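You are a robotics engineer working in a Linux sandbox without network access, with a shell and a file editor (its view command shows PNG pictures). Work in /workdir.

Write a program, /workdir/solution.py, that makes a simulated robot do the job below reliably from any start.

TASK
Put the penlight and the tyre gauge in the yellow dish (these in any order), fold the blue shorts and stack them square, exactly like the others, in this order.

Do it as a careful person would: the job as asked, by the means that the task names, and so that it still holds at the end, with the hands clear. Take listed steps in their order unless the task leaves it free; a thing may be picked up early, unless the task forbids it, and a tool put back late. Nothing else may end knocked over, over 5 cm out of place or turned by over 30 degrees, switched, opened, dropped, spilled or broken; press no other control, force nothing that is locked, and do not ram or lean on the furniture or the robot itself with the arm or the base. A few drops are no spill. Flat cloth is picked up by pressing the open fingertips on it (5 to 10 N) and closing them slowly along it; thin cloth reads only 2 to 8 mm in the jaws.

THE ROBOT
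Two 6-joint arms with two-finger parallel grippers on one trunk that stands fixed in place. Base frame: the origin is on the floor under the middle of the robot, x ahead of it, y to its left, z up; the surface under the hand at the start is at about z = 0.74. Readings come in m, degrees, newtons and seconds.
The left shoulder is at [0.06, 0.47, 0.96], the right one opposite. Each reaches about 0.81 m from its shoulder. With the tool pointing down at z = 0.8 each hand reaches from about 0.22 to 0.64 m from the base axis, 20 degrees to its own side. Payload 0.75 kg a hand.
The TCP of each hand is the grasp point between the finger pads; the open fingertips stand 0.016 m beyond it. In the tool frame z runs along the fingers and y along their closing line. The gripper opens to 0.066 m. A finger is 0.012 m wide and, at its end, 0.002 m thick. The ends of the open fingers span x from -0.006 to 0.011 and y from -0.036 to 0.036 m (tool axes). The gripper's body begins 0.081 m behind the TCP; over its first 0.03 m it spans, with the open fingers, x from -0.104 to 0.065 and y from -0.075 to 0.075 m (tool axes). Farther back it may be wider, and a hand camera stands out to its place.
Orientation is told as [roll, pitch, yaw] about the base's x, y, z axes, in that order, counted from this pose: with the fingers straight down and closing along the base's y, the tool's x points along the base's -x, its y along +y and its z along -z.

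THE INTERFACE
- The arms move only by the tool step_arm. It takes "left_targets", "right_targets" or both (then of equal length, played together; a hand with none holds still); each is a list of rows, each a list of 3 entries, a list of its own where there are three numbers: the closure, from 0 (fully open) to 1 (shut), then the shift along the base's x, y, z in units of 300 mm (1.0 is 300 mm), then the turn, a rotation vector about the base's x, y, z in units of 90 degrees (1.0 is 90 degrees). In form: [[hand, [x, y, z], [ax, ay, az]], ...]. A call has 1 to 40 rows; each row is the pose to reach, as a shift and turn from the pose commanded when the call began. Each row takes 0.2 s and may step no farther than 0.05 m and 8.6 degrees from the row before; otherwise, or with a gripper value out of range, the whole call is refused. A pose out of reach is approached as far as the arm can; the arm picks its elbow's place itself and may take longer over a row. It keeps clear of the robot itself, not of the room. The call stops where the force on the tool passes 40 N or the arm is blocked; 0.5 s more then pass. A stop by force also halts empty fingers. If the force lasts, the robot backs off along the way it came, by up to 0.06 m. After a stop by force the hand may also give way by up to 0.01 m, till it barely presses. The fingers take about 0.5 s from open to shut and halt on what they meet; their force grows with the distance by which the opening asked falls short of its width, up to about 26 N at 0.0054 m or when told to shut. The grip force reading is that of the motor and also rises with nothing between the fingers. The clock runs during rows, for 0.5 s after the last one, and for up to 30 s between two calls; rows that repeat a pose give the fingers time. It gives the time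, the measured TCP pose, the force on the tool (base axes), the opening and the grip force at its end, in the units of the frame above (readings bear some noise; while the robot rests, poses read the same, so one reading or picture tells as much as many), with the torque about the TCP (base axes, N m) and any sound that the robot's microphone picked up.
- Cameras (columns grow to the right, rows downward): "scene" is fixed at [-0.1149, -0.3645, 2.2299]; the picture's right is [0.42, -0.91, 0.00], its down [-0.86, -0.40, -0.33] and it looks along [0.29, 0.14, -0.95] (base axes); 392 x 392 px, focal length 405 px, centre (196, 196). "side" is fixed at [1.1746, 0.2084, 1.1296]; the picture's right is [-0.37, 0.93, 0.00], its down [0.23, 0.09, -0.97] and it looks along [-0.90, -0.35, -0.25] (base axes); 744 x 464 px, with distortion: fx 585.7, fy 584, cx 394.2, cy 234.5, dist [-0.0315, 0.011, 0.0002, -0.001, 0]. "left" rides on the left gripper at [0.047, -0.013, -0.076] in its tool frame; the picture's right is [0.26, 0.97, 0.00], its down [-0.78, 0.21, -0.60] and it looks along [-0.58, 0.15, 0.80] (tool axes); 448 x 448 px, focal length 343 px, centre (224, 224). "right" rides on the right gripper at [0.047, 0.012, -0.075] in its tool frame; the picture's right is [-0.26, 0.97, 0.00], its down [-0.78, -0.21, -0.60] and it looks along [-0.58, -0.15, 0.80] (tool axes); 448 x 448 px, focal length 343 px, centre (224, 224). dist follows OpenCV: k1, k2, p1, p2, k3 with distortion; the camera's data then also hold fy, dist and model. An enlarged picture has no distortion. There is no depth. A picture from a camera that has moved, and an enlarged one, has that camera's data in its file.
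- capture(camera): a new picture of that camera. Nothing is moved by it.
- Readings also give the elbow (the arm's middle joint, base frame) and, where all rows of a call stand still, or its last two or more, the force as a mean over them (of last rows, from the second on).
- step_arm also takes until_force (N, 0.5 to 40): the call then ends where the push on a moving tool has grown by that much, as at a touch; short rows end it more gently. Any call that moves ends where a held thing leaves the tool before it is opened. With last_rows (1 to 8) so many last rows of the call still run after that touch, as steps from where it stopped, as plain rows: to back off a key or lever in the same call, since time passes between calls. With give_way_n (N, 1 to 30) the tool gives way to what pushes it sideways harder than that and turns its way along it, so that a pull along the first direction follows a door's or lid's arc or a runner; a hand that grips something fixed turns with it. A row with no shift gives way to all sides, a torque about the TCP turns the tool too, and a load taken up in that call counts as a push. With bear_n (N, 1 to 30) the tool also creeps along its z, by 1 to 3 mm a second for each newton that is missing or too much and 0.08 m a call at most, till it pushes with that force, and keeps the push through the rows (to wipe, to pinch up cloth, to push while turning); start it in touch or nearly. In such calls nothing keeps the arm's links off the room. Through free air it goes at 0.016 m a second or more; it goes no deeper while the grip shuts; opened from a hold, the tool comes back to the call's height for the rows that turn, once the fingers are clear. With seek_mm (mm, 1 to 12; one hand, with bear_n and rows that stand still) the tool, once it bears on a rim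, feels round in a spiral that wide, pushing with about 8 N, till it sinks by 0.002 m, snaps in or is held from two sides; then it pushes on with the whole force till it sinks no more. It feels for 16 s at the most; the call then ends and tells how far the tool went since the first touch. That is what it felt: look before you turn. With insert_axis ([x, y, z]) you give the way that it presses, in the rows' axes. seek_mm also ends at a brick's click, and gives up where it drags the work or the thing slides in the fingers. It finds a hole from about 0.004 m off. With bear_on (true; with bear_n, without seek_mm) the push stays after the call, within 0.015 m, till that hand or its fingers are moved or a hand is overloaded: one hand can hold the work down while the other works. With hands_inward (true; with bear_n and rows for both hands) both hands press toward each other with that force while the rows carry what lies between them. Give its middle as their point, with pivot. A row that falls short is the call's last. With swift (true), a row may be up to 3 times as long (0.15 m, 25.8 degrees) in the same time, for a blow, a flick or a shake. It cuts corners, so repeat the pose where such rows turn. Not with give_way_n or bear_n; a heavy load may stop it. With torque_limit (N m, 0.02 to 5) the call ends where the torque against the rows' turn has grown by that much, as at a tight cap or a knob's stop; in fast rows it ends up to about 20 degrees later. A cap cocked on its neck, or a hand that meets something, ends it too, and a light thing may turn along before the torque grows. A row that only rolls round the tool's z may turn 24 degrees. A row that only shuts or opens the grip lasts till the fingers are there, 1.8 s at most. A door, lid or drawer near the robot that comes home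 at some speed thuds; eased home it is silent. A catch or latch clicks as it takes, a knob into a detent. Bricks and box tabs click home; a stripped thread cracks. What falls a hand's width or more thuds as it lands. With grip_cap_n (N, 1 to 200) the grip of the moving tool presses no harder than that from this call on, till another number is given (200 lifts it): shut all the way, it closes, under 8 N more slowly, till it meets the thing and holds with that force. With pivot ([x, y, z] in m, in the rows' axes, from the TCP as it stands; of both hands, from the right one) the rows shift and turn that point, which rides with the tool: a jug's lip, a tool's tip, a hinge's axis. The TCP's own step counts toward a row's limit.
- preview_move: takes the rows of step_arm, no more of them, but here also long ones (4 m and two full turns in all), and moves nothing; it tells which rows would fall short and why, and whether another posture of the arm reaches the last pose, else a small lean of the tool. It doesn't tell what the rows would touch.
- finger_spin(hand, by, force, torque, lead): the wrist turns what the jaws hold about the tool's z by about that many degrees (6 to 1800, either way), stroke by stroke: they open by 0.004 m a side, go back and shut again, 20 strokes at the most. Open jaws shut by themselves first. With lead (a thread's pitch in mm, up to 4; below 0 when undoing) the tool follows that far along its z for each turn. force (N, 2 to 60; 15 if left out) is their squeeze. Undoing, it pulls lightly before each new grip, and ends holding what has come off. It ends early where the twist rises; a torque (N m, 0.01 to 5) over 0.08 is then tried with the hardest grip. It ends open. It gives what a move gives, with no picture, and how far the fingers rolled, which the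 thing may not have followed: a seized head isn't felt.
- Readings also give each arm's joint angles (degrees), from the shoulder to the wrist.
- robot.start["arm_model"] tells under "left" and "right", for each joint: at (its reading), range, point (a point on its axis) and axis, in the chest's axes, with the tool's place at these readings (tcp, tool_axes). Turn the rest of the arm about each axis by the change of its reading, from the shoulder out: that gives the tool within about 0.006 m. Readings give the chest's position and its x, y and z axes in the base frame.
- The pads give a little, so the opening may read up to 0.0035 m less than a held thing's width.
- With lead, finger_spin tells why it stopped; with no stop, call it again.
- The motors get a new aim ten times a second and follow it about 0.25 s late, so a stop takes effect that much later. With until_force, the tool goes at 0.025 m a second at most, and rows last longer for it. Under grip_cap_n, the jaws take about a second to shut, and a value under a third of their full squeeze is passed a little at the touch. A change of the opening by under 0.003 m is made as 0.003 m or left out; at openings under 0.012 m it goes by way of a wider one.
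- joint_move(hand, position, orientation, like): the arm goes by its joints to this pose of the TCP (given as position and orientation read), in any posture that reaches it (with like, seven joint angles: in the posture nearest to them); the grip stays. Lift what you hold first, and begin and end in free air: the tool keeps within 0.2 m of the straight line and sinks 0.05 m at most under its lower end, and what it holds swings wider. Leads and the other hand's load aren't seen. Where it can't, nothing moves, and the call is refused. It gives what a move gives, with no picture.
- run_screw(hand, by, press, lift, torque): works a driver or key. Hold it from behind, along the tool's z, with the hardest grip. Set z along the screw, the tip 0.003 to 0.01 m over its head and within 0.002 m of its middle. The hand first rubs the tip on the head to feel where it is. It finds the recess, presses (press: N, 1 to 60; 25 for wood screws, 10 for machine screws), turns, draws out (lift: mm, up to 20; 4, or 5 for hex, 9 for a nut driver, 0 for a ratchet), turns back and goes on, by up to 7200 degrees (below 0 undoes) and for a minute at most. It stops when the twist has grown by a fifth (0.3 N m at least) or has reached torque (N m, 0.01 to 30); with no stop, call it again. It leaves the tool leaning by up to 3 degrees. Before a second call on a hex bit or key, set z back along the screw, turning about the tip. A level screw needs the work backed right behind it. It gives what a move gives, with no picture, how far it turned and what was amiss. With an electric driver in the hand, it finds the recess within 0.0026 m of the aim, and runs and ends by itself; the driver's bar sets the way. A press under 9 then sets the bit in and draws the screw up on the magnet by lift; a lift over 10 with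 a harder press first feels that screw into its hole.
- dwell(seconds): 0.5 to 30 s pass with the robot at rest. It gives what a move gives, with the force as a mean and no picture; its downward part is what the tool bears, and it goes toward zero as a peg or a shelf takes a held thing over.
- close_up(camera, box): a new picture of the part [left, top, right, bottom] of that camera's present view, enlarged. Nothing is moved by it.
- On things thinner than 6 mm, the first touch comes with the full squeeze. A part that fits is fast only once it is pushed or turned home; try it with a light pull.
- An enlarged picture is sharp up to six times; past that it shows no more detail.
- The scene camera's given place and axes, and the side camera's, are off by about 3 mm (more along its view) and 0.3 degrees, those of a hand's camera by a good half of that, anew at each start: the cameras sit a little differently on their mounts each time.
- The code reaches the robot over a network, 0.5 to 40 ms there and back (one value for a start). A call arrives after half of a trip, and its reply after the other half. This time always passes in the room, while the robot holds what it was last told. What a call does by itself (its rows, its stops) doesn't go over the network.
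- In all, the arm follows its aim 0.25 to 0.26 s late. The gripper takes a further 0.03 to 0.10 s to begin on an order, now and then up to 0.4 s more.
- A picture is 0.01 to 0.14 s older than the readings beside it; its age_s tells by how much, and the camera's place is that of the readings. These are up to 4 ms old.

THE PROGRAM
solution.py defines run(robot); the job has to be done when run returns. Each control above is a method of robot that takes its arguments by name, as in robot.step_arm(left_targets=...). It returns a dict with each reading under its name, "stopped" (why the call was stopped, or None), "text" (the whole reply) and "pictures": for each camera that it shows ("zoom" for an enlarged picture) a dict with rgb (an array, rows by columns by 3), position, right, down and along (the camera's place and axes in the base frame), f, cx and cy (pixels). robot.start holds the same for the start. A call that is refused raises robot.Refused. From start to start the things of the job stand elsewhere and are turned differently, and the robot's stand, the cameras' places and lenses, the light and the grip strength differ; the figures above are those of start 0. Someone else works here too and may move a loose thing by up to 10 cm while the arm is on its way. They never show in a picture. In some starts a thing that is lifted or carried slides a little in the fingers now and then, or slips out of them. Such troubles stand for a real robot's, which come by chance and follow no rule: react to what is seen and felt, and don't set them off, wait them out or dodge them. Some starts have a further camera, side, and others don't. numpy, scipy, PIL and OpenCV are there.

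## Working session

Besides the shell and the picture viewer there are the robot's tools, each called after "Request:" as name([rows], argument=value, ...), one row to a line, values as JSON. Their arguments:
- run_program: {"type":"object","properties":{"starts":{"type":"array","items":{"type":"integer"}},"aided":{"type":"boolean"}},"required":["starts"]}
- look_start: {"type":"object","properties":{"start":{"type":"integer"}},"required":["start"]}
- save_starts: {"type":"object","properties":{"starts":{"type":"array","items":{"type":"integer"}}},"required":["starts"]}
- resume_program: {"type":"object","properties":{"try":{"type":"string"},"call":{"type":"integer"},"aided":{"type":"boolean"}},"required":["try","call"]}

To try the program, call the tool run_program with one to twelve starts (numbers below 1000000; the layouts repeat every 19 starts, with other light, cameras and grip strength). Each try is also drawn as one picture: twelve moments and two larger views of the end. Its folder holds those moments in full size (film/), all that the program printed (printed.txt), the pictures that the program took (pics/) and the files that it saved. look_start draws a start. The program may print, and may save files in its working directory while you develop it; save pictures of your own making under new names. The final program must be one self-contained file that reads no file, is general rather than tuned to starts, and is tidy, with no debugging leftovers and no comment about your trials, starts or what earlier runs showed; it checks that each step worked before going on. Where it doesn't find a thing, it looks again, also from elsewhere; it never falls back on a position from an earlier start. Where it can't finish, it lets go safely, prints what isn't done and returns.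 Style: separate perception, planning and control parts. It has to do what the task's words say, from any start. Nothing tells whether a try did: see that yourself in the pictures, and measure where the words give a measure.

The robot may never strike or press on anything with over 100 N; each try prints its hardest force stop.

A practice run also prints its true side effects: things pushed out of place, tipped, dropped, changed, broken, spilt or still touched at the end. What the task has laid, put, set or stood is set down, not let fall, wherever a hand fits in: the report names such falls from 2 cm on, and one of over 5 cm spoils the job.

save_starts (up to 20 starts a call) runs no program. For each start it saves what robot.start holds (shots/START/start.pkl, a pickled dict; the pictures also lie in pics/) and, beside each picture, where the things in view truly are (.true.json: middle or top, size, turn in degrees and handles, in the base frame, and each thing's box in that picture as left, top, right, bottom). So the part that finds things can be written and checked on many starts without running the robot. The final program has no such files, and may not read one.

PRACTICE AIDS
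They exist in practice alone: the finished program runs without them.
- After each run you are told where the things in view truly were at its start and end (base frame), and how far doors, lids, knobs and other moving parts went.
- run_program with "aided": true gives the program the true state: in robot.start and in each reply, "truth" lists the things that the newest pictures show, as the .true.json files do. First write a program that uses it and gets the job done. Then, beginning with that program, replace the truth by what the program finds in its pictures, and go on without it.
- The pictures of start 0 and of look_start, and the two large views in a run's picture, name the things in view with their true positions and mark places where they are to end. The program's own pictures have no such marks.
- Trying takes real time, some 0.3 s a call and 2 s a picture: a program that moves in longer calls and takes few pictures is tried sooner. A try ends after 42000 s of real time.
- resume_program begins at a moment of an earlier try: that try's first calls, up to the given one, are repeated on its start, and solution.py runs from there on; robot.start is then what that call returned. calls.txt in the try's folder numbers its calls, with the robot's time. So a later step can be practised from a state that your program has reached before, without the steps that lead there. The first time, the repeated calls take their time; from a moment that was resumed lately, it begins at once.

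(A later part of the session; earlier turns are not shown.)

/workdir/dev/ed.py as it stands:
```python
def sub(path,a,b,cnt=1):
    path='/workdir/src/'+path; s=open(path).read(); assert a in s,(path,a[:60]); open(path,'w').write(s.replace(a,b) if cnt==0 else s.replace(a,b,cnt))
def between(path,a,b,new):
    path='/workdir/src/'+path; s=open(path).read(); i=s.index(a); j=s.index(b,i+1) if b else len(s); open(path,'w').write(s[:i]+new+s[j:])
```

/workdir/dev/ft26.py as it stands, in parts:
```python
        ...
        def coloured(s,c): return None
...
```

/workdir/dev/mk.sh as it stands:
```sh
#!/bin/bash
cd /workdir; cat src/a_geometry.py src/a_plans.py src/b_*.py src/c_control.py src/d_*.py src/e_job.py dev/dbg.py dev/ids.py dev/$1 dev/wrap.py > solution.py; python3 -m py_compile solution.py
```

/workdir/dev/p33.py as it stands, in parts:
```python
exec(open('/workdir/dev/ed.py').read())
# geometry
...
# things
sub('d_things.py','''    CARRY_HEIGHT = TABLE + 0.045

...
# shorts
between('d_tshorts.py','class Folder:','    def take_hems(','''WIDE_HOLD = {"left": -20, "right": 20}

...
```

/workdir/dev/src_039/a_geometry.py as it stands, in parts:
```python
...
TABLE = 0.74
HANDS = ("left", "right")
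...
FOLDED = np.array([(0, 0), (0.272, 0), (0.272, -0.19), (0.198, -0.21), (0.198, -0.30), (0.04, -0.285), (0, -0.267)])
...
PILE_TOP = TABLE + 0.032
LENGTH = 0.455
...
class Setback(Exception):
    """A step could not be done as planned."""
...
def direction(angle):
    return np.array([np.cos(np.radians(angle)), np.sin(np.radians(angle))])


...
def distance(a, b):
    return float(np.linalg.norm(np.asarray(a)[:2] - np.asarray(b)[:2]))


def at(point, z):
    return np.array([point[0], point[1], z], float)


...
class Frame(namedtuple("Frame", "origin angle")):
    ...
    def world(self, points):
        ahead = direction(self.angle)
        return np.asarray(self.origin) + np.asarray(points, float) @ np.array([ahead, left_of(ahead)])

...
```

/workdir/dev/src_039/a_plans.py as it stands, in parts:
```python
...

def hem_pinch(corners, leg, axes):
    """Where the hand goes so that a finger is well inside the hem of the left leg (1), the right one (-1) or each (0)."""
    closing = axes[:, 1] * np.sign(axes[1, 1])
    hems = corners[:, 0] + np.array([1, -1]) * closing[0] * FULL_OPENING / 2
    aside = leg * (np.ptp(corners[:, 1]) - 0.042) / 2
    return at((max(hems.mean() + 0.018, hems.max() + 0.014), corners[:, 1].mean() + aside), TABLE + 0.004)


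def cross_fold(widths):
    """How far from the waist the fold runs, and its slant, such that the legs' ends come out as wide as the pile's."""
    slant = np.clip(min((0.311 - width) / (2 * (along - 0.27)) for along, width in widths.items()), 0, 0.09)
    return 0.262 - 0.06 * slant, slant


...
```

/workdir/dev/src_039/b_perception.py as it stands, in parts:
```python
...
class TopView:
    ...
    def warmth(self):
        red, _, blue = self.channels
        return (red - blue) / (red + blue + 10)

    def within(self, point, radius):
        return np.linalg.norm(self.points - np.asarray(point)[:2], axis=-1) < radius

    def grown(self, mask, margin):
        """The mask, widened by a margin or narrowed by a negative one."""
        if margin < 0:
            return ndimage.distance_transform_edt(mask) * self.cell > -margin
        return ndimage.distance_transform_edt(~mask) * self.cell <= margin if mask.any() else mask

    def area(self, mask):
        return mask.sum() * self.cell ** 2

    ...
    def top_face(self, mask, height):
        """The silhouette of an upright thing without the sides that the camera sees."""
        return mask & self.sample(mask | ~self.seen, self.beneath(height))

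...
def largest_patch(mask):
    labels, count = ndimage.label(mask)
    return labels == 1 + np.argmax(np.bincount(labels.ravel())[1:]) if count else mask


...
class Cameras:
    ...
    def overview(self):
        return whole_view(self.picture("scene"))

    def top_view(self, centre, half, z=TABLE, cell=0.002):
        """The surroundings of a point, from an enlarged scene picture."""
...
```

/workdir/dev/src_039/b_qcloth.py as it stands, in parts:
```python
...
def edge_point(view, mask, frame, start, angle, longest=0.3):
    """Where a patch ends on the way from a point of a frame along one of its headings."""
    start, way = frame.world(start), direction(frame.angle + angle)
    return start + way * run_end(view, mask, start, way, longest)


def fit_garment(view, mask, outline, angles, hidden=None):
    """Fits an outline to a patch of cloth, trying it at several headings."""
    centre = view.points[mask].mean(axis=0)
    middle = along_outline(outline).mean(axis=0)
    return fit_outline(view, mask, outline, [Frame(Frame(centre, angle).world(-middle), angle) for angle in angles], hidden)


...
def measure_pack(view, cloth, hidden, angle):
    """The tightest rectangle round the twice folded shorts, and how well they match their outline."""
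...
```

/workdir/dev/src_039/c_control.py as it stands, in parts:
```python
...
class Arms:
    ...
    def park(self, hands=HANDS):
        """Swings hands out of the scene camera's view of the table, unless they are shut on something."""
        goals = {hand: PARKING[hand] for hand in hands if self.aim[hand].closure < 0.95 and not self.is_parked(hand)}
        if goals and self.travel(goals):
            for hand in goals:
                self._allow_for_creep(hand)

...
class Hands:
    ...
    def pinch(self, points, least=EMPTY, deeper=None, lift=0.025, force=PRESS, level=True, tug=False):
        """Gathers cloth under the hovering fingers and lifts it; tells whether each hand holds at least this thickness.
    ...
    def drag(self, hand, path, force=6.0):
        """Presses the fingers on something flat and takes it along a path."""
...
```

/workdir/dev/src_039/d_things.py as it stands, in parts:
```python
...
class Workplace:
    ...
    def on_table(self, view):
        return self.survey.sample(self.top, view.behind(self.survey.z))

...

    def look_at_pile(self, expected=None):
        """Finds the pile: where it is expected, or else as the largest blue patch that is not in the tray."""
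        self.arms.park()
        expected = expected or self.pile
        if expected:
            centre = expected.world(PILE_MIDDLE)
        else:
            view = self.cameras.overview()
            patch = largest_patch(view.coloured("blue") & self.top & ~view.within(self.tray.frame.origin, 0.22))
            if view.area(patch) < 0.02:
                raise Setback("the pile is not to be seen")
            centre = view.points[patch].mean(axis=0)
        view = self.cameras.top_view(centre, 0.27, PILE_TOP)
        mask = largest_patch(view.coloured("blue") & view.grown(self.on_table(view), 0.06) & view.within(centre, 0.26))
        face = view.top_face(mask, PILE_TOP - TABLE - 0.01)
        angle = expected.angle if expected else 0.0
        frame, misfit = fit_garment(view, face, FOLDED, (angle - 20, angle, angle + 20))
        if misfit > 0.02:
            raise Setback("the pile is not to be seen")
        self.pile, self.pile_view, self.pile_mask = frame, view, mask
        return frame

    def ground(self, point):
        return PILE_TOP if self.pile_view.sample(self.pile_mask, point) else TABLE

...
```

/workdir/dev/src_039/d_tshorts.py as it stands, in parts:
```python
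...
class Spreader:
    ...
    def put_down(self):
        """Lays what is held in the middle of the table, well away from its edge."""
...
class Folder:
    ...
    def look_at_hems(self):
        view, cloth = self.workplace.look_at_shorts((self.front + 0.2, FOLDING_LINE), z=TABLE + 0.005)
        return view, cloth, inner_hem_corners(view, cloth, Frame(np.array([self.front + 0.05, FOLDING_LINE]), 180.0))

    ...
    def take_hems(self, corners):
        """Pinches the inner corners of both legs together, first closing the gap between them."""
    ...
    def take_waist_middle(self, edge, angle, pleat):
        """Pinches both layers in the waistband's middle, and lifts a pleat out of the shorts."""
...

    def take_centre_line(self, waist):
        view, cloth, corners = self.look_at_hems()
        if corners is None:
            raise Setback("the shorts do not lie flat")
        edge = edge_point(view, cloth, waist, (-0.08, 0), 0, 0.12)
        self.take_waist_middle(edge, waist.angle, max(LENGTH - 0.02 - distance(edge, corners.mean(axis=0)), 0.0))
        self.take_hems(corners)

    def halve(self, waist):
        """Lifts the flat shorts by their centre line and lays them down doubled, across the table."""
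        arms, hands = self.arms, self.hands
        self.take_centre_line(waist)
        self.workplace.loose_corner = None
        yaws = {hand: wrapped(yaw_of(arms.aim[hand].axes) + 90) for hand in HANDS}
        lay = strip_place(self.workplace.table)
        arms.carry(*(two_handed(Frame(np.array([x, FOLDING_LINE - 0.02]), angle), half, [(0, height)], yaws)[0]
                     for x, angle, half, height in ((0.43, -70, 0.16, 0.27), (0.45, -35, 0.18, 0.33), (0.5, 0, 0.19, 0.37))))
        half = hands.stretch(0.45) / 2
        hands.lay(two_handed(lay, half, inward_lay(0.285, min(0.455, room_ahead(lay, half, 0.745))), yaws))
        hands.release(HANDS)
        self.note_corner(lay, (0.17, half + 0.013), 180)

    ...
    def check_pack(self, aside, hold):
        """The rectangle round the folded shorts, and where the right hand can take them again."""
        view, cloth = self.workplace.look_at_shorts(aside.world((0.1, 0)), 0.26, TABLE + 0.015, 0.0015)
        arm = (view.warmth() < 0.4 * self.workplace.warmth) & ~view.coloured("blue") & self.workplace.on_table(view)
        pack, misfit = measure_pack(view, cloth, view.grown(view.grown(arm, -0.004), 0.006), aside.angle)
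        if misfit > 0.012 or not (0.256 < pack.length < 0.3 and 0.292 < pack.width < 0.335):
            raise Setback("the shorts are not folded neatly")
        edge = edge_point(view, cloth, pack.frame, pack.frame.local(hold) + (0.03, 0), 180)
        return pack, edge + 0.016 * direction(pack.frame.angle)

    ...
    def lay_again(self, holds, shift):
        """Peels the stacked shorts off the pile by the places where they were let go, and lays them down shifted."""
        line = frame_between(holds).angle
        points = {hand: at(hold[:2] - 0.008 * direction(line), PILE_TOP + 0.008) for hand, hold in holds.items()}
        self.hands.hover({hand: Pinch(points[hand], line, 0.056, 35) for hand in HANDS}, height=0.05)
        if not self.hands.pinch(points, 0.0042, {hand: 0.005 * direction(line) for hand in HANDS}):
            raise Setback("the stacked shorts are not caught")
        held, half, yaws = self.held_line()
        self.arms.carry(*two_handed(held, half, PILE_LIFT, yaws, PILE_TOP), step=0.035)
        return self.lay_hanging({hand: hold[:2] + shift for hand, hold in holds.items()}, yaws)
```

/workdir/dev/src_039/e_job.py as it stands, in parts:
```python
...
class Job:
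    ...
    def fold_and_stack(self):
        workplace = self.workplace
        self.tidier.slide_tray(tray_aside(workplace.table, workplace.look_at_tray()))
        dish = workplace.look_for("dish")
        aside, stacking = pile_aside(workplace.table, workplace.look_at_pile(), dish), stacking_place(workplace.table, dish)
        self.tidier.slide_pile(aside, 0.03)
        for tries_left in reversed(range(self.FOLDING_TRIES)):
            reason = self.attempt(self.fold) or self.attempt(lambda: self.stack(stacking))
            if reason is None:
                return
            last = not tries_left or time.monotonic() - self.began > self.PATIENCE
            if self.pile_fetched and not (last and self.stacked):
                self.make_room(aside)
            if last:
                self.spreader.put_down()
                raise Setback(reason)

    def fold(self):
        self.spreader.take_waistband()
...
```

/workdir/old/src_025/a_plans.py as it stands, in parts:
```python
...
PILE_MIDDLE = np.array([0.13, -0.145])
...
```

```bash
cd /workdir; cat src/b_perception.py; cat dev/t_pf.py dev/ft26.py
```

```text
# ----------------------------------------------------------------------------
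# Perception
# ----------------------------------------------------------------------------

Table = namedtuple("Table", "near left right front")
Look = namedtuple("Look", "colour height length width")

LOOKS = {
    "penlight": Look("red", 0.018, 0.066, 0.024),
    "tyre gauge": Look("green", 0.016, 0.069, 0.024),
    "dish": Look("yellow", 0.025, 0.150, 0.104),
}
TRAY_HEIGHT = 0.045
PLATFORM_TINT = unit((1.03, 1.0, 0.97))

COLOURS = {
    "blue": lambda red, green, blue: blue - red > 0.16 * (blue + 10),
    "red": lambda red, green, blue: red > 1.65 * np.maximum(green, blue) + 5,
    "green": lambda red, green, blue: green > 1.17 * np.maximum(red, blue) + 3,
    "yellow": lambda red, green, blue: (blue < 0.66 * np.minimum(red, green)) & (green > 0.6 * red) & (red > 80),
}
# Corners of a wedge that encloses a finger, from its inner face in the tool frame.
FINGER = np.array([(x, y, z) for z, xs, ys in ((0.017, (-0.007, 0.012), (-0.001, 0.004)),
                                               (-0.055, (-0.028, 0.028), (-0.001, 0.028))) for x in xs for y in ys])
HELD_THING = np.array([(x, y, z) for x in (-0.05, 0.05) for y in (-0.015, 0.015) for z in (-0.006, 0.016)])


def project(picture, points):
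    """Pixels (column, row) of points in the base frame, and their depths."""
    offset = np.asarray(points, float) - picture["position"]
    depth = offset @ picture["along"]
    scale = picture["f"] / np.maximum(depth, 1e-3)
    return np.stack([picture["cx"] + scale * (offset @ picture["right"]),
                     picture["cy"] + scale * (offset @ picture["down"])], -1), depth


def gripper_silhouette(picture, position, axes, opening, holding):
    """The pixels of a hand camera's picture that its own fingers cover, and the thing that they hold."""
    covered = np.zeros(picture["rgb"].shape[:2], np.uint8)
    for corners in [(FINGER + (0, opening / 2, 0)) * (1, side, 1) for side in (1, -1)] + [HELD_THING] * holding:
        pixels, _ = project(picture, position + corners @ axes.T)
        cv2.fillConvexPoly(covered, cv2.convexHull(pixels.astype(np.int32)), 1)
    return covered


class TopView:
    """A picture laid out on a level plane; columns run along x and rows along y."""

    def __init__(self, picture, centre, half, z=TABLE, cell=0.002, covered=None):
        self.picture, self.cell, self.z = picture, cell, z
        self.eye = np.asarray(picture["position"])
        self.centre = np.asarray(centre, float)[:2]
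        self.origin = self.centre - half
        steps = np.arange(int(2 * half / cell) + 1) * cell
        xs, ys = np.meshgrid(self.origin[0] + steps, self.origin[1] + steps)
        self.points = np.stack([xs, ys], -1)
        pixels, depth = project(picture, np.stack([xs, ys, np.full_like(xs, z)], -1))
        pixels = (pixels - 0.5).astype(np.float32)
        rows, columns = picture["rgb"].shape[:2]
        self.framed = (depth > 0.02) & (pixels >= 0).all(-1) & (pixels <= (columns - 1, rows - 1)).all(-1)
        self.seen = self.framed if covered is None else self.framed & (cv2.remap(covered, pixels, None, cv2.INTER_NEAREST) == 0)
        self.rgb = cv2.remap(picture["rgb"].astype(np.float32), pixels, None, cv2.INTER_LINEAR,
                             borderMode=cv2.BORDER_REPLICATE)
        self.channels = np.moveaxis(cv2.GaussianBlur(self.rgb, (0, 0), 0.8), -1, 0)

    def world(self, pixels):
        return self.origin + np.asarray(pixels, float) * self.cell

    def pixels(self, points):
        return (np.asarray(points, float)[..., :2] - self.origin) / self.cell

    def sample(self, image, points):
        columns, rows = np.moveaxis(np.clip(np.rint(self.pixels(points)).astype(int), 0, len(image) - 1), -1, 0)
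        return image[rows, columns]

    def coloured(self, colour):
        return COLOURS[colour](*self.channels) & self.seen

    def warmth(self):
        red, _, blue = self.channels
        return (red - blue) / (red + blue + 10)

    def within(self, point, radius):
        return np.linalg.norm(self.points - np.asarray(point)[:2], axis=-1) < radius

    def grown(self, mask, margin):
        """The mask, widened by a margin or narrowed by a negative one."""
        if margin < 0:
            return ndimage.distance_transform_edt(mask) * self.cell > -margin
        return ndimage.distance_transform_edt(~mask) * self.cell <= margin if mask.any() else mask

    def area(self, mask):
        return mask.sum() * self.cell ** 2

    def beneath(self, depth):
        """Where the points at this depth under the plane appear."""
        return self.points + (self.eye[:2] - self.points) * depth / (self.eye[2] - self.z + depth)

    def behind(self, z):
        """What the view's points hide, or show, on the plane at another height."""
        return self.points + (self.points - self.eye[:2]) * (self.z - z) / (self.eye[2] - self.z)

    def top_face(self, mask, height):
        """The silhouette of an upright thing without the sides that the camera sees."""
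        return mask & self.sample(mask | ~self.seen, self.beneath(height))

    def box(self, mask):
        """The smallest rectangle round a patch, headed along its length."""
        centre, sides, angle = cv2.minAreaRect(np.argwhere(mask)[:, ::-1].astype(np.float32))
        frame = Frame(self.world(centre), wrapped(angle + (90 if sides[1] > sides[0] else 0), 180))
        return Box(frame, (max(sides) + 1) * self.cell, (min(sides) + 1) * self.cell)


def largest_patch(mask):
    labels, count = ndimage.label(mask)
    return labels == 1 + np.argmax(np.bincount(labels.ravel())[1:]) if count else mask


def likeness(patch, other):
    return (patch & other).sum() / max((patch | other).sum(), 1)


def fit_outline(view, mask, corners, guesses, hidden=None):
    """The frame in which an outline best matches a patch, and the mean distance between their edges."""
    clear = view.grown(view.seen if hidden is None else view.seen & ~hidden, -3 * view.cell)
    edge = (mask ^ ndimage.binary_erosion(mask)) & clear
    if not edge.any():
        return guesses[0], np.inf
    gaps = ndimage.distance_transform_edt(~edge) * view.cell * np.where(mask, -1, 1) - view.cell / 2
    outline = along_outline(corners)
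    middle = outline.mean(axis=0)

    def misfit(pose, shown):
        points = Frame(pose[:2], pose[2] * 500).world(outline[shown] - middle)
        return ndimage.map_coordinates(gaps, view.pixels(points).T[::-1], order=1, mode="nearest")

    def refined(frame):
        for _ in range(3):
            shown = view.sample(clear, frame.world(outline))
            if shown.sum() < 10:
                return frame, np.inf
            guess = np.array([*frame.world(middle), frame.angle / 500])
            fit = optimize.least_squares(lambda pose: np.append(misfit(pose, shown), 0.3 * (pose - guess)), guess,
                                         loss="soft_l1", f_scale=0.003, x_scale=0.01, max_nfev=25)
            frame = Frame(Frame(fit.x[:2], fit.x[2] * 500).world(-middle), wrapped(fit.x[2] * 500))
        return frame, float(np.abs(fit.fun).mean())

    return min(map(refined, guesses), key=lambda result: result[1])


def usual_tint(view, mask):
    """The usual colour of a patch apart from its brightness, or white if too little of it shows."""
    colours = view.rgb[mask & view.seen & (view.rgb.max(axis=-1) < 245)]
    return unit(np.median(colours, axis=0) if len(colours) > 200 else np.ones(3))


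def bare_table(view):
    """What shows of the table's top, and the warmth of its colour."""
    warmth, brightness = view.warmth(), view.channels[0]
    ahead = view.seen & view.within((0.55, 0.0), 0.35) & (warmth > 0.04)
    usual = np.median(warmth[ahead])
    bare = view.seen & (np.abs(warmth - usual) < 0.5 * usual) & (brightness > 0.6 * np.median(brightness[ahead]))
    return largest_patch(view.grown(bare, -0.015)), usual


def table_patch(view):
    """The table's top, with all that stands on it, and the warmth of its colour."""
    bare, warmth = bare_table(view)
    hull = cv2.convexHull(np.argwhere(view.grown(bare, 0.015))[:, ::-1].astype(np.int32))
    return cv2.fillConvexPoly(np.zeros(bare.shape, np.uint8), hull, 1) > 0, warmth


def whole_view(picture):
    return TopView(picture, (0.6, 0.0), 1.1, TABLE + 0.01, 0.004)


def balanced(picture, gains):
    return {**picture, "rgb": picture["rgb"] * gains}


def colour_gains(scene, hand_pictures):
    """Gains that undo each camera's colour cast, judged by the robot's grey platform and then by the table."""
    view = whole_view(scene)
    gains = {"scene": PLATFORM_TINT / usual_tint(view, (np.abs(view.points - (0.02, 0)) < (0.12, 0.35)).all(axis=-1))}
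    view = whole_view(balanced(scene, gains["scene"]))
    bare = bare_table(view)[0]
    for hand, picture in hand_pictures.items():
        seen = whole_view(picture)
        lit = bare & (seen.rgb[..., 0] > 100) & (seen.rgb.max(axis=-1) < 245) & seen.seen
        gains[hand] = usual_tint(view, lit) / usual_tint(seen, lit)
    return gains


def find_thing(view, name, allowed=True):
    """The rectangle round a thing that is known by its colour, or None unless it shows as a whole."""
    look = LOOKS[name]
    mask = view.coloured(look.colour) & allowed
    mask = mask & largest_patch(view.grown(mask, 0.006))
    mask = view.top_face(ndimage.binary_fill_holes(mask), look.height if name == "dish" else 0.0)
    if mask.sum() < 3:
        return None
    box = view.box(mask)
    whole = 0.8 * look.length < box.length < 1.4 * look.length and look.width - 0.012 < box.width < look.width + 0.025
    return box if whole else None


def refind_dish(view, dish):
    """The dish's frame from the hand that holds a thing over it, or None if it has gone."""
    hidden = view.coloured("red") | ndimage.binary_fill_holes(view.coloured("green"))
    shown = view.seen & ~view.grown(hidden, 0.002)
    yellow = COLOURS["yellow"](*view.channels) & view.framed
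    evidence = np.where(yellow, 1.0, -1.0 * shown).astype(np.float32)
    pull = 0.002 * np.linalg.norm(view.points - dish.frame.origin, axis=-1) / view.cell ** 2
    scores = []
    for turn in np.arange(-15, 16, 3.0):
        local = Frame(view.centre, dish.frame.angle + turn).local(view.points)
        inside = (np.abs(local) < (dish.length / 2, dish.width / 2)).all(axis=-1).astype(np.float32)
        score = cv2.filter2D(evidence, -1, inside, borderType=cv2.BORDER_CONSTANT) - pull
        scores.append((score.max(), Frame(view.points.reshape(-1, 2)[np.argmax(score)], dish.frame.angle + turn)))
    score, frame = max(scores, key=lambda entry: entry[0])
    return frame if view.area(yellow) > 0.0006 and score > 0.5 * yellow.sum() - pull.max() / 2 else None


def find_tray(view, table_warmth, on_table, expected=None):
    """The rectangle of the tray's rim, or None."""
    grey = view.seen & on_table & (view.warmth() < 0.6 * table_warmth)
    core = largest_patch(view.grown(ndimage.binary_fill_holes(view.grown(grey, 0.004)), -0.03))
    if not core.any():
        return None
    rim = view.top_face(view.grown(core, 0.026) | ~on_table, TRAY_HEIGHT) & view.grown(core, 0.03)
    box = view.box(rim)
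    if expected:
        hidden = view.grown(~on_table, 0.01) | view.grown(view.coloured("blue"), 0.004)
        guesses = [expected.frame, Frame(box.frame.origin, expected.frame.angle)]
        box = expected._replace(frame=fit_outline(view, rim, rectangle(expected.length, expected.width), guesses, hidden)[0])
    return box if 0.15 < box.width < box.length < 0.4 else None


class Cameras:
    def __init__(self, robot, arms):
        self.robot, self.arms = robot, arms
        self.scene = robot.capture(camera="scene")["pictures"]["scene"]
        self.gains = colour_gains(self.scene, {hand: robot.start["pictures"][hand] for hand in HANDS})

    def picture(self, camera):
        return balanced(self.robot.capture(camera=camera)["pictures"][camera], self.gains[camera])

    def overview(self):
        return whole_view(self.picture("scene"))

    def top_view(self, centre, half, z=TABLE, cell=0.002):
        """The surroundings of a point, from an enlarged scene picture."""
        middle, depth = project(self.scene, at(centre, z))
        size = np.array(self.scene["rgb"].shape[1::-1])
        reach = min(half * self.scene["f"] / depth, size.min() // 2)
        middle = np.clip(middle, reach, size - reach)
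        box = [int(value) for value in (*(middle - reach), *(middle + reach))]
        picture = self.robot.close_up(camera="scene", box=box)["pictures"]["zoom"]
        return TopView(balanced(picture, self.gains["scene"]), centre, half, z, cell)

    def hand_view(self, hand, centre, half, z=TABLE, cell=0.001, holding=False):
        picture, arms = self.picture(hand), self.arms
        covered = gripper_silhouette(picture, arms.position(hand), arms.axes(hand), arms.opening(hand), holding)
        return TopView(picture, centre, half, z, cell, covered)

    def held_patch(self, hand, name):
        """Where a thing shows in the picture of the hand that holds it."""
        picture = cv2.GaussianBlur(self.picture(hand)["rgb"].astype(np.float32), (0, 0), 2)
        return largest_patch(COLOURS[LOOKS[name].colour](*np.moveaxis(picture, -1, 0)))
# t_pf.py RUNS size : pack fits with mask, hidden part and outline
src=open('/workdir/dev/stages.py').read().split("if __name__")[0]; exec(src)
S=int(sys.argv[2]); ims=[]
for d in runs(sys.argv[1]):
    P=pics_of(d)
    if not any('measure_pack' in q['next'] for q in P): continue
    scene=pic(P[0]['file']); g=colour_gains(scene,{})['scene']; survey=whole_view(balanced(pic(P[1]['file']),g)); top,warm=table_patch(survey)
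    on=lambda v:survey.sample(top,v.behind(survey.z))
    for q in P:
        if 'measure_pack' not in q['next']: continue
        m=re.search(r'F\(\[ *(\S+) +(\S+) *\] (-?[\d.]+)\) ([\d.]+)x([\d.]+)\), ([\d.]+)',q['next']); x,y,a,ln,w,mf=map(float,m.groups())
        v=TopView(balanced(pic(q['file']),g),(x,y),0.2,TABLE+0.015,0.0015)
        cloth=largest_patch(v.coloured('blue')&v.grown(on(v),0.01))
        arm=(v.warmth()<0.4*warm)&~v.coloured('blue')&on(v); hid=v.grown(v.grown(arm,-0.004),0.006)
        f,mis=fit_garment(v,cloth,FOLDED,(a,),hid)
        v.rgb[hid^ndimage.binary_erosion(hid)]=(0,255,255)
        im=show(v,cloth,lines=[f.world(FOLDED)],txt=f"{d[-3:]}#{q['n']} {ln}x{w} {mf} {mis:.3f}",size=S); n=len(v.rgb)
        m=re.search(r'cloth (\[\[.*\]\]) neck (\[[^\]]*\])',q['line'])
        for p,name in zip(list(np.array(eval(m[1])))+[np.array(eval(m[2]))],'ABCDN'):
            pp=tuple(int(round(S/n*(n-0.5-u))) for u in v.pixels(p)[::-1]); cv2.putText(im,name,(pp[0]-4,pp[1]+4),0,0.45,(255,255,255),1)
        ims.append(im)
save(grid(ims,int(sys.argv[3])),'a')
exec(open('/workdir/dev/fake.py').read())
import pickle; PILES=pickle.load(open('/workdir/dev/piles.pkl','rb'))
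TR={2:(.665,.421,-2),4:(.6,.48,8),8:(.64,.48,0),13:(.645,.47,-6)}
for i in (map(int,sys.argv[1:]) if sys.argv[1:] else range(19)):
    f=Fake(i); r=Spy(f); log('=====',i); T=truth(i); w=Workplace(r); dish=Box(Frame(np.array(T['yellow dish inside']['top'][:2]),90.),.15,.104)
    t=T.get('grey laundry tray'); t=(*t['centre'][:2],t['yaw']) if t else TR[i]; tray=Box(Frame(np.array(t[:2]),t[2]),.3,.23); g=tray_aside(w.table,tray)
    w.tray=home=tray; w.pile=Frame(*PILES[i]); a=w.arms; Td=Tidier(w); w.look_for=lambda n:dish
    def las(*x,**k): a.park(); return None,None
    w.look_at_shorts=las
    seq=iter([tray,tray._replace(frame=g)]); w.look_at_tray=lambda:next(seq); tray=tray._replace(frame=g)
    def lp(goal=None): a.park(); w.pile=goal or w.pile; return w.pile
    w.look_at_pile=lp; tip_near=lambda v,p,r=0:Tip(p,None,1); line=FOLDING_LINE; pa=pile_aside(w.table,w.pile,dish); E=[]; times={}
    def go(name,fn):
        log('STAGE',name); t0=f.t
        try: return fn()
        except Exception as ex:
            import traceback; E.append(name+':'+repr(ex)+str([l.name for l in traceback.extract_tb(ex.__traceback__)][2:5]))
        finally: times[name]=round(f.t-t0)
    def things():
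        nb=Box(Frame(np.array([.5,.3]),0),.07,.02); rel=relay_place(w.table,home,nb); w.cameras.held_patch=lambda *x:np.random.rand(9,9)>.5*(i%2)
        hh=w.hands.holds_thing; w.hands.holds_thing=lambda h:True
        w.hands.hover({'left':Pinch(at((.35,.3),TABLE),30,.052,45)}); Td.set_down('left',rel); a.park(); w.hands.hover({'right':Pinch(at(rel.origin,TABLE),rel.angle+90,.052,45)})
        assert picking_hand(Box(rel,.07,.02))=='right'; assert Td.carry_to_dish('penlight',dish.frame); times['relay']=rel.origin.round(2); w.hands.holds_thing=hh; a.park()
    go('things',things)
    go('room',lambda:(Td.slide_tray(g),Td.slide_pile(pa,0.03))); F=Folder(w); SP=Spreader(w); w.tray=tray
    class V:
        def coloured(s,c): return None
    w.cameras.hand_view=lambda *x,**k:V()
    def corner():
        p=at(tray.frame.world((-0.04,0.085)),0.747); w.hands.hover({'left':Pinch(p,t[2]+90,0.045,10)},height=0.05); assert w.hands.snatch('left',p)
    go('corner',corner)
    SP.second_corner=lambda:Tip(a.position('left')[:2]+(0.115,-0.075),direction(160),1)
    spans={0.395:iter([0.36,0.335,0.335,0.335,0.335]),0.6:iter([0.47,0.61,0.61,0.61,0.61,.61,.61,.61])}
    def stretch(l,p=0):
        v=next(spans[l]) if l in spans else {0.45:0.41,0.26:0.205}.get(l)
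        if v:
            ap=unit(a.position('left')-a.position('right')); d=(v-w.hands.span())/2; a.shift({h:d*SIDE[h]*ap for h in HANDS})
        return v
    w.hands.stretch=stretch
    SP.take_first_corner=lambda:None
    w.beside_pile=lambda v:True; w.on_table=lambda v:True
    ys=iter([None,0.2,0.05,0.05,0.05,0.0,None,None,None,0.0,-0.05,0.1,None,None,0.05,-0.1,0.0,0,0,0,0,0,0,0,0,0,0,0,0])
    SH=itertools.cycle([.6,.6,.6,.6,.7])
    def ft(v,c,way):
        y=next(ys); return None if y is None else Tip(np.array([max(0.36,F.near+0.1),-way[1]*y]),-np.array(way),next(SH))
    farthest_tip=ft; sd=1 if i%2 else -1
    E1={h:np.array([(0.6,0.64,0.68)[i%3]+0.02*SIDE[h]*sd,0.02*sd+trail_past(tray).origin[1]+0.18*SIDE[h]]) for h in HANDS}
    TB=iter([False,True]*9); trails_broadly=lambda *x:next(TB); trailing_corner=lambda *x:Tip(np.array([F.front+0.12,0.2*sd]),unit((0.7,-0.7*sd)),.7); waistband_ends=lambda *x:E1
    class TV: points=np.array([[[0.2 if i%3 else 0.45,0]]])
    def lat(): a.park(); return TV(),np.array([[True]])
    SP.look_at_trail=lat
    go('spread',SP.take_waistband)
    gaps=iter([None,.1,.1,.1,.08,.08,.06,.04,.01,.01,.01,.01,.01,.01,.01,.01,.01,.01])
    def ih(v,c,g):
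        x=next(gaps)
        return x and np.array([(max(F.near+.03,.29)+.02*(i%4),line-x/2),(max(F.near+.03,.29)+.02*(i%4)+.02*(i%3-1),line+x/2)])
    inner_hem_corners=refind_hem_corners=ih
    waist=go('flat',F.lay_flat)
    edge_point=lambda v,c,fr,*x:fr.world((0.005,0))
    def retake(tag):
        e=w.loose_corner; keep=dict(a.aim),dict(f.c),dict(f.r),a.readings
        class VV: seen=None
        def las3(*x,**k): a.park(); return VV(),None
        w.look_at_shorts=las3; globals()['cloth_tips']=lambda *x:[Tip(e.origin,direction(e.angle+(-45 if tag=='flat' else 45)),.7)]; globals()['tip_near']=lambda v,p,r=0:Tip(p,None,1)
        def fn():
            SP.take_corner_from_table(e); ok=w.hands.holds_cloth('left'); y=yaw_of(a.aim['left'].axes); times[tag+'yaw']=round(wrapped(y-e.angle)); assert ok or touches(w.tray,e.origin,.05)
            if ok: SP.raise_clear('left')
        go('retake '+tag,fn); a.aim,f.c,f.r,a.readings=keep; w.look_at_shorts=las; w.loose_corner=e
    retake('flat')
    go('halve',lambda:F.halve(waist)); retake('strip')
    x0,y0=strip_place(w.table).origin-(0.012,0)
    measure_strip=lambda v,c:(Frame(np.array([x0,0.245+y0]),-94.),0.); strip_edge=lambda v,c,s,al,side:0. if side<0 else 0.245+0.1*(al-0.16)
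    def cp(aside,hold):
        a.park(); fr=Frame(aside.world((0.105,-0.02)),aside.angle); return Box(fr,.28,.305),hold[:2]+(-0.012,0)
    F.check_pack=cp; S=stacking_place(w.table,dish)
    go('across',F.fold_across); x=go('aside',lambda:F.set_aside(S)); retake('pack'); go('fetch',lambda:Td.slide_pile(S,0.02))
    if os.environ.get('OFF'): o=eval(os.environ['OFF']); m=w.pile.world(PILE_MIDDLE)+o[:2]; w.pile=Frame(Frame(m,w.pile.angle+o[2]).world(-PILE_MIDDLE),w.pile.angle+o[2])
    if x: H=go('stack',lambda:F.lay_on_pile(*x))
    a.park(); H=go('back',lambda:F.lay_again(H,np.array([-0.012,0.012]))); a.park(); H=go('back',lambda:F.lay_again(H,np.array([0.012,-0.012]))); a.park()
    def nf(): a.park(); raise Setback('x')
    w.find_shorts=nf
    go('off',SP.take_off_pile); go('room2',lambda:(w.look_at_pile(),Td.slide_pile(pa,0.03)))
    go('chain',SP.take_waistband)
    go('down',SP.put_down); a.park()
    seq=iter([tray,home]); go('tray',lambda:Td.slide_tray(home.frame)); a.park()
    print(i,round(f.t),np.array(w.table).round(2),E,{k:v for k,v in times.items() if 'yaw' in k or k=='relay'},flush=True)
```

```bash
cd /workdir; python3 - <<'EOF'
exec(open('/workdir/dev/ed.py').read())
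sub('d_tshorts.py','''        arm = (view.warmth() < 0.4 * self.workplace.warmth) & ~view.coloured("blue") & self.workplace.on_table(view)
        pack, misfit = measure_pack(view, cloth, view.grown(view.grown(arm, -0.004), 0.006), aside.angle)
''','''        arm = (view.warmth() < 0.4 * self.workplace.warmth) & ~view.coloured("blue")
        hidden = view.grown(view.grown(arm | ~self.workplace.on_table(view), -0.004), 0.006)
        pack, misfit = measure_pack(view, cloth, hidden, aside.angle)
''')
between('d_tshorts.py','    def take_centre_line','    def halve','''    def join_legs(self):
        """Drags the left leg's end up to the right one's, and gives the last look at them."""
        view, cloth, corners = self.look_at_hems()
        if corners is None:
            raise Setback("the shorts do not lie flat")
        for widest in (0.04, 0.045):
            if corners[1, 1] - corners[0, 1] > widest:
                start, shift = leg_drag(corners)
                self.hands.drag("left", [start, start + at(shift, 0)])
                view, cloth, seen = self.look_at_hems()
                corners = np.array([corners[0], corners[1] + shift]) if seen is None else seen
        return view, cloth, corners

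    def take_centre_line(self, waist):
        view, cloth, corners = self.join_legs()
        edge = edge_point(view, cloth, waist, (-0.08, 0), 0, 0.12)
        self.take_waist_middle(edge, waist.angle, max(LENGTH - 0.02 - distance(edge, corners.mean(axis=0)), 0.0))
        self.take_hems(corners)

''')
sub('a_plans.py','def hem_pinch(','''def leg_drag(corners):
    """Where a fingertip takes the left leg's end, and the shift that brings it beside the right one's."""
    shift = np.clip(corners[0] + (-0.003, 0.018) - corners[1], (-0.02, -0.075), (0.02, 0.0))
    return at(corners[1] + (0.025, 0.025), TABLE + 0.004), shift


def hem_pinch(''')
sub('a_plans.py','for along, width in widths.items()), 0, 0.09)','for along, width in widths.items()), 0, 0.1)')
sub('d_tshorts.py','if not self.hands.pinch(points, 0.0042, {hand: 0.005 * direction(line) for hand in HANDS}):','if not self.hands.pinch(points, 0.0058, {hand: 0.005 * direction(line) for hand in HANDS}):')
between('d_things.py','    def look_at_pile','    def ground','''    def search_pile(self):
        """The middle of the largest blue patch that is not in the tray."""
        view = self.cameras.overview()
        patch = largest_patch(view.coloured("blue") & self.top & ~view.within(self.tray.frame.origin, 0.22))
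        if view.area(patch) < 0.02:
            raise Setback("the pile is not to be seen")
        return view.points[patch].mean(axis=0)

    def look_at_pile(self, expected=None):
        """Finds the pile where it is expected, and looks again if only a part of it shows there."""
        self.arms.park()
        expected = expected or self.pile
        centre, angle = (expected.world(PILE_MIDDLE), expected.angle) if expected else (self.search_pile(), 0.0)
        for turns, worst in (((-20, 0, 20), 0.011), ((-50, -25, 0, 25, 50), 0.02)):
            view = self.cameras.top_view(centre, 0.27, PILE_TOP)
            mask = largest_patch(view.coloured("blue") & view.grown(self.on_table(view), 0.06) & view.within(centre, 0.26))
            face = view.top_face(mask, PILE_TOP - TABLE - 0.01)
            if view.area(face) > 0.01:
                frame, misfit = fit_garment(view, face, FOLDED, angle + np.array(turns))
                if misfit < worst:
                    self.pile, self.pile_view, self.pile_mask = frame, view, mask
                    return frame
                centre = view.points[face].mean(axis=0)
            elif self.pile:
                centre = self.pile.world(PILE_MIDDLE)
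        raise Setback("the pile is not to be seen")

''')
sub('e_job.py','''                self.spreader.put_down()
                raise Setback(reason)
''','''                self.spreader.put_down()
                raise Setback(reason)
            print(f"Folding anew: {reason}.")
''')
EOF
sed -i "s/&~v.coloured('blue')&on(v); hid/\&~v.coloured('blue')|~on(v); hid/" dev/t_pf.py; grep -n "hid=" dev/t_pf.py
sed -i 's/^CAP=.*/CAP=5200/' dev/base.py
sed -i 's/gaps=iter(\[None,.1,.1,.1,.08,.08,.06,.04,/gaps=iter([None,.12,.12,.06,.03,.06,.06,.04,/' dev/ft26.py
dev/mk.sh base.py && time (FK=/tmp/fk python3 dev/ft26.py 0 1 2 3 4 5 6 7 8 9 & FK=/tmp/fk2 python3 dev/ft26.py 10 11 12 13 14 15 16 17 18; wait); python3 dev/t_pf.py 039 330 5; cat dev/t_pl.py
```

```text
14:        arm=(v.warmth()<0.4*warm)&~v.coloured('blue')|~on(v); hid=v.grown(v.grown(arm,-0.004),0.006)
0 759 [ 0.24  0.47 -0.93  0.26] ["back:Setback('the stacked shorts are not caught')['w', 'lay_again']", 'back:TypeError("\'NoneType\' object is not subscriptable")[\'w\', \'lay_again\', \'frame_between\']'] {'relay': array([ 0.33, -0.02]), 'flatyaw': 134, 'stripyaw': 0, 'packyaw': 0}
10 801 [ 0.28  0.61 -0.82  0.31] ["back:Setback('the stacked shorts are not caught')['w', 'lay_again']", 'back:TypeError("\'NoneType\' object is not subscriptable")[\'w\', \'lay_again\', \'frame_between\']'] {'relay': array([ 0.37, -0.02]), 'flatyaw': 10, 'stripyaw': 0, 'packyaw': 0}
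1 811 [ 0.19  0.82 -0.6   0.26] ["back:Setback('the stacked shorts are not caught')['w', 'lay_again']", 'back:TypeError("\'NoneType\' object is not subscriptable")[\'w\', \'lay_again\', \'frame_between\']'] {'relay': array([ 0.32, -0.02]), 'flatyaw': 10, 'stripyaw': 0, 'packyaw': 0}
11 808 [ 0.18  0.55 -0.86  0.26] ["back:Setback('the stacked shorts are not caught')['w', 'lay_again']", 'back:TypeError("\'NoneType\' object is not subscriptable")[\'w\', \'lay_again\', \'frame_between\']'] {'relay': array([ 0.32, -0.02]), 'flatyaw': 10, 'stripyaw': 0, 'packyaw': 0}
2 805 [ 0.33  0.77 -0.56  0.36] ["back:Setback('the stacked shorts are not caught')['w', 'lay_again']", 'back:TypeError("\'NoneType\' object is not subscriptable")[\'w\', \'lay_again\', \'frame_between\']'] {'relay': array([ 0.42, -0.02]), 'flatyaw': 10, 'stripyaw': 0, 'packyaw': 0}
12 808 [ 0.23  0.66 -0.77  0.26] ["back:Setback('the stacked shorts are not caught')['w', 'lay_again']", 'back:TypeError("\'NoneType\' object is not subscriptable")[\'w\', \'lay_again\', \'frame_between\']'] {'relay': array([ 0.32, -0.02]), 'flatyaw': 10, 'stripyaw': 0, 'packyaw': 0}
3 804 [ 0.18  0.6  -0.82  0.26] ["back:Setback('the stacked shorts are not caught')['w', 'lay_again']", 'back:TypeError("\'NoneType\' object is not subscriptable")[\'w\', \'lay_again\', \'frame_between\']'] {'relay': array([ 0.32, -0.02]), 'flatyaw': 10, 'stripyaw': 0, 'packyaw': 0}
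13 809 [ 0.33  0.76 -0.66  0.35] ["back:Setback('the stacked shorts are not caught')['w', 'lay_again']", 'back:TypeError("\'NoneType\' object is not subscriptable")[\'w\', \'lay_again\', \'frame_between\']'] {'relay': array([ 0.42, -0.02]), 'flatyaw': 10, 'stripyaw': 0, 'packyaw': 0}
4 801 [ 0.28  0.71 -0.72  0.31] ["back:Setback('the stacked shorts are not caught')['w', 'lay_again']", 'back:TypeError("\'NoneType\' object is not subscriptable")[\'w\', \'lay_again\', \'frame_between\']'] {'relay': array([ 0.37, -0.02]), 'flatyaw': 10, 'stripyaw': 0, 'packyaw': 0}
14 780 [ 0.23  0.56 -0.86  0.26] ["back:Setback('the stacked shorts are not caught')['w', 'lay_again']", 'back:TypeError("\'NoneType\' object is not subscriptable")[\'w\', \'lay_again\', \'frame_between\']'] {'relay': array([ 0.32, -0.02]), 'flatyaw': 134, 'stripyaw': 0, 'packyaw': 0}
5 813 [ 0.18  0.72 -0.68  0.26] ["back:Setback('the stacked shorts are not caught')['w', 'lay_again']", 'back:TypeError("\'NoneType\' object is not subscriptable")[\'w\', \'lay_again\', \'frame_between\']'] {'relay': array([ 0.32, -0.02]), 'flatyaw': 10, 'stripyaw': 0, 'packyaw': 0}
15 803 [ 0.28  0.72 -0.71  0.31] ["back:Setback('the stacked shorts are not caught')['w', 'lay_again']", 'back:TypeError("\'NoneType\' object is not subscriptable")[\'w\', \'lay_again\', \'frame_between\']'] {'relay': array([ 0.37, -0.02]), 'flatyaw': 10, 'stripyaw': 0, 'packyaw': 0}
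6 776 [ 0.18  0.6  -0.82  0.26] ["back:Setback('the stacked shorts are not caught')['w', 'lay_again']", 'back:TypeError("\'NoneType\' object is not subscriptable")[\'w\', \'lay_again\', \'frame_between\']'] {'relay': array([ 0.32, -0.02]), 'flatyaw': 134, 'stripyaw': 0, 'packyaw': 0}
16 802 [ 0.25  0.66 -0.77  0.27] ["back:Setback('the stacked shorts are not caught')['w', 'lay_again']", 'back:TypeError("\'NoneType\' object is not subscriptable")[\'w\', \'lay_again\', \'frame_between\']'] {'relay': array([ 0.34, -0.02]), 'flatyaw': 10, 'stripyaw': 0, 'packyaw': 0}
7 800 [ 0.28  0.62 -0.82  0.31] ["back:Setback('the stacked shorts are not caught')['w', 'lay_again']", 'back:TypeError("\'NoneType\' object is not subscriptable")[\'w\', \'lay_again\', \'frame_between\']'] {'relay': array([ 0.37, -0.02]), 'flatyaw': 10, 'stripyaw': 0, 'packyaw': 0}
17 795 [ 0.23  0.56 -0.81  0.26] ["back:Setback('the stacked shorts are not caught')['w', 'lay_again']", 'back:TypeError("\'NoneType\' object is not subscriptable")[\'w\', \'lay_again\', \'frame_between\']'] {'relay': array([ 0.32, -0.02]), 'flatyaw': 134, 'stripyaw': 0, 'packyaw': 0}
8 805 [ 0.33  0.76 -0.66  0.36] ["back:Setback('the stacked shorts are not caught')['w', 'lay_again']", 'back:TypeError("\'NoneType\' object is not subscriptable")[\'w\', \'lay_again\', \'frame_between\']'] {'relay': array([ 0.42, -0.02]), 'flatyaw': 10, 'stripyaw': 0, 'packyaw': 0}
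18 763 [ 0.18  0.5  -0.92  0.26] ["back:Setback('the stacked shorts are not caught')['w', 'lay_again']", 'back:TypeError("\'NoneType\' object is not subscriptable")[\'w\', \'lay_again\', \'frame_between\']'] {'relay': array([ 0.32, -0.02]), 'flatyaw': 134, 'stripyaw': 0, 'packyaw': 0}
9 803 [ 0.18  0.7  -0.72  0.26] ["back:Setback('the stacked shorts are not caught')['w', 'lay_again']", 'back:TypeError("\'NoneType\' object is not subscriptable")[\'w\', \'lay_again\', \'frame_between\']'] {'relay': array([ 0.32, -0.02]), 'flatyaw': 10, 'stripyaw': 0, 'packyaw': 0}
# pile fits all round
src=open('/workdir/dev/stages.py').read().split("if __name__")[0]; exec(src)
for d in runs(sys.argv[1]):
    P=pics_of(d); g=colour_gains(pic(P[0]['file']),{})['scene']; survey=whole_view(balanced(pic(P[1]['file']),g)); top,warm=table_patch(survey)
    on=lambda v:survey.sample(top,v.behind(survey.z)); out=[]
    for q in P:
        if '= pile F' not in q['next']: continue
        m=re.search(r'F\(\[(.*?)\] (\S+)\)',q['next']); F=Frame(np.array([float(x) for x in m[1].split()]),float(m[2]))
        p=balanced(pic(q['file']),g); c=zoom_view(p,z=PILE_TOP).centre
        v=TopView(p,F.world(PILE_MIDDLE),0.27,PILE_TOP); mask=largest_patch(v.coloured('blue')&v.grown(on(v),0.06)&v.within(v.centre,0.26)); face=v.top_face(mask,PILE_TOP-TABLE-0.01)
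        f,mis=fit_garment(v,face,FOLDED,(F.angle,)); f2,mis2=fit_garment(v,face,FOLDED,F.angle+np.array([-90,90,180]))
        out.append(f"#{q['n']} {q['stage'][:4]} {mis*1000:.1f}/{mis2*1000:.1f} a{v.area(face):.3f} d{distance(c,v.points[mask].mean(0)):.2f}")
    print(d[-3:],' | '.join(out))
real	2m1.466s
user	3m27.427s
sys	0m4.651s
```

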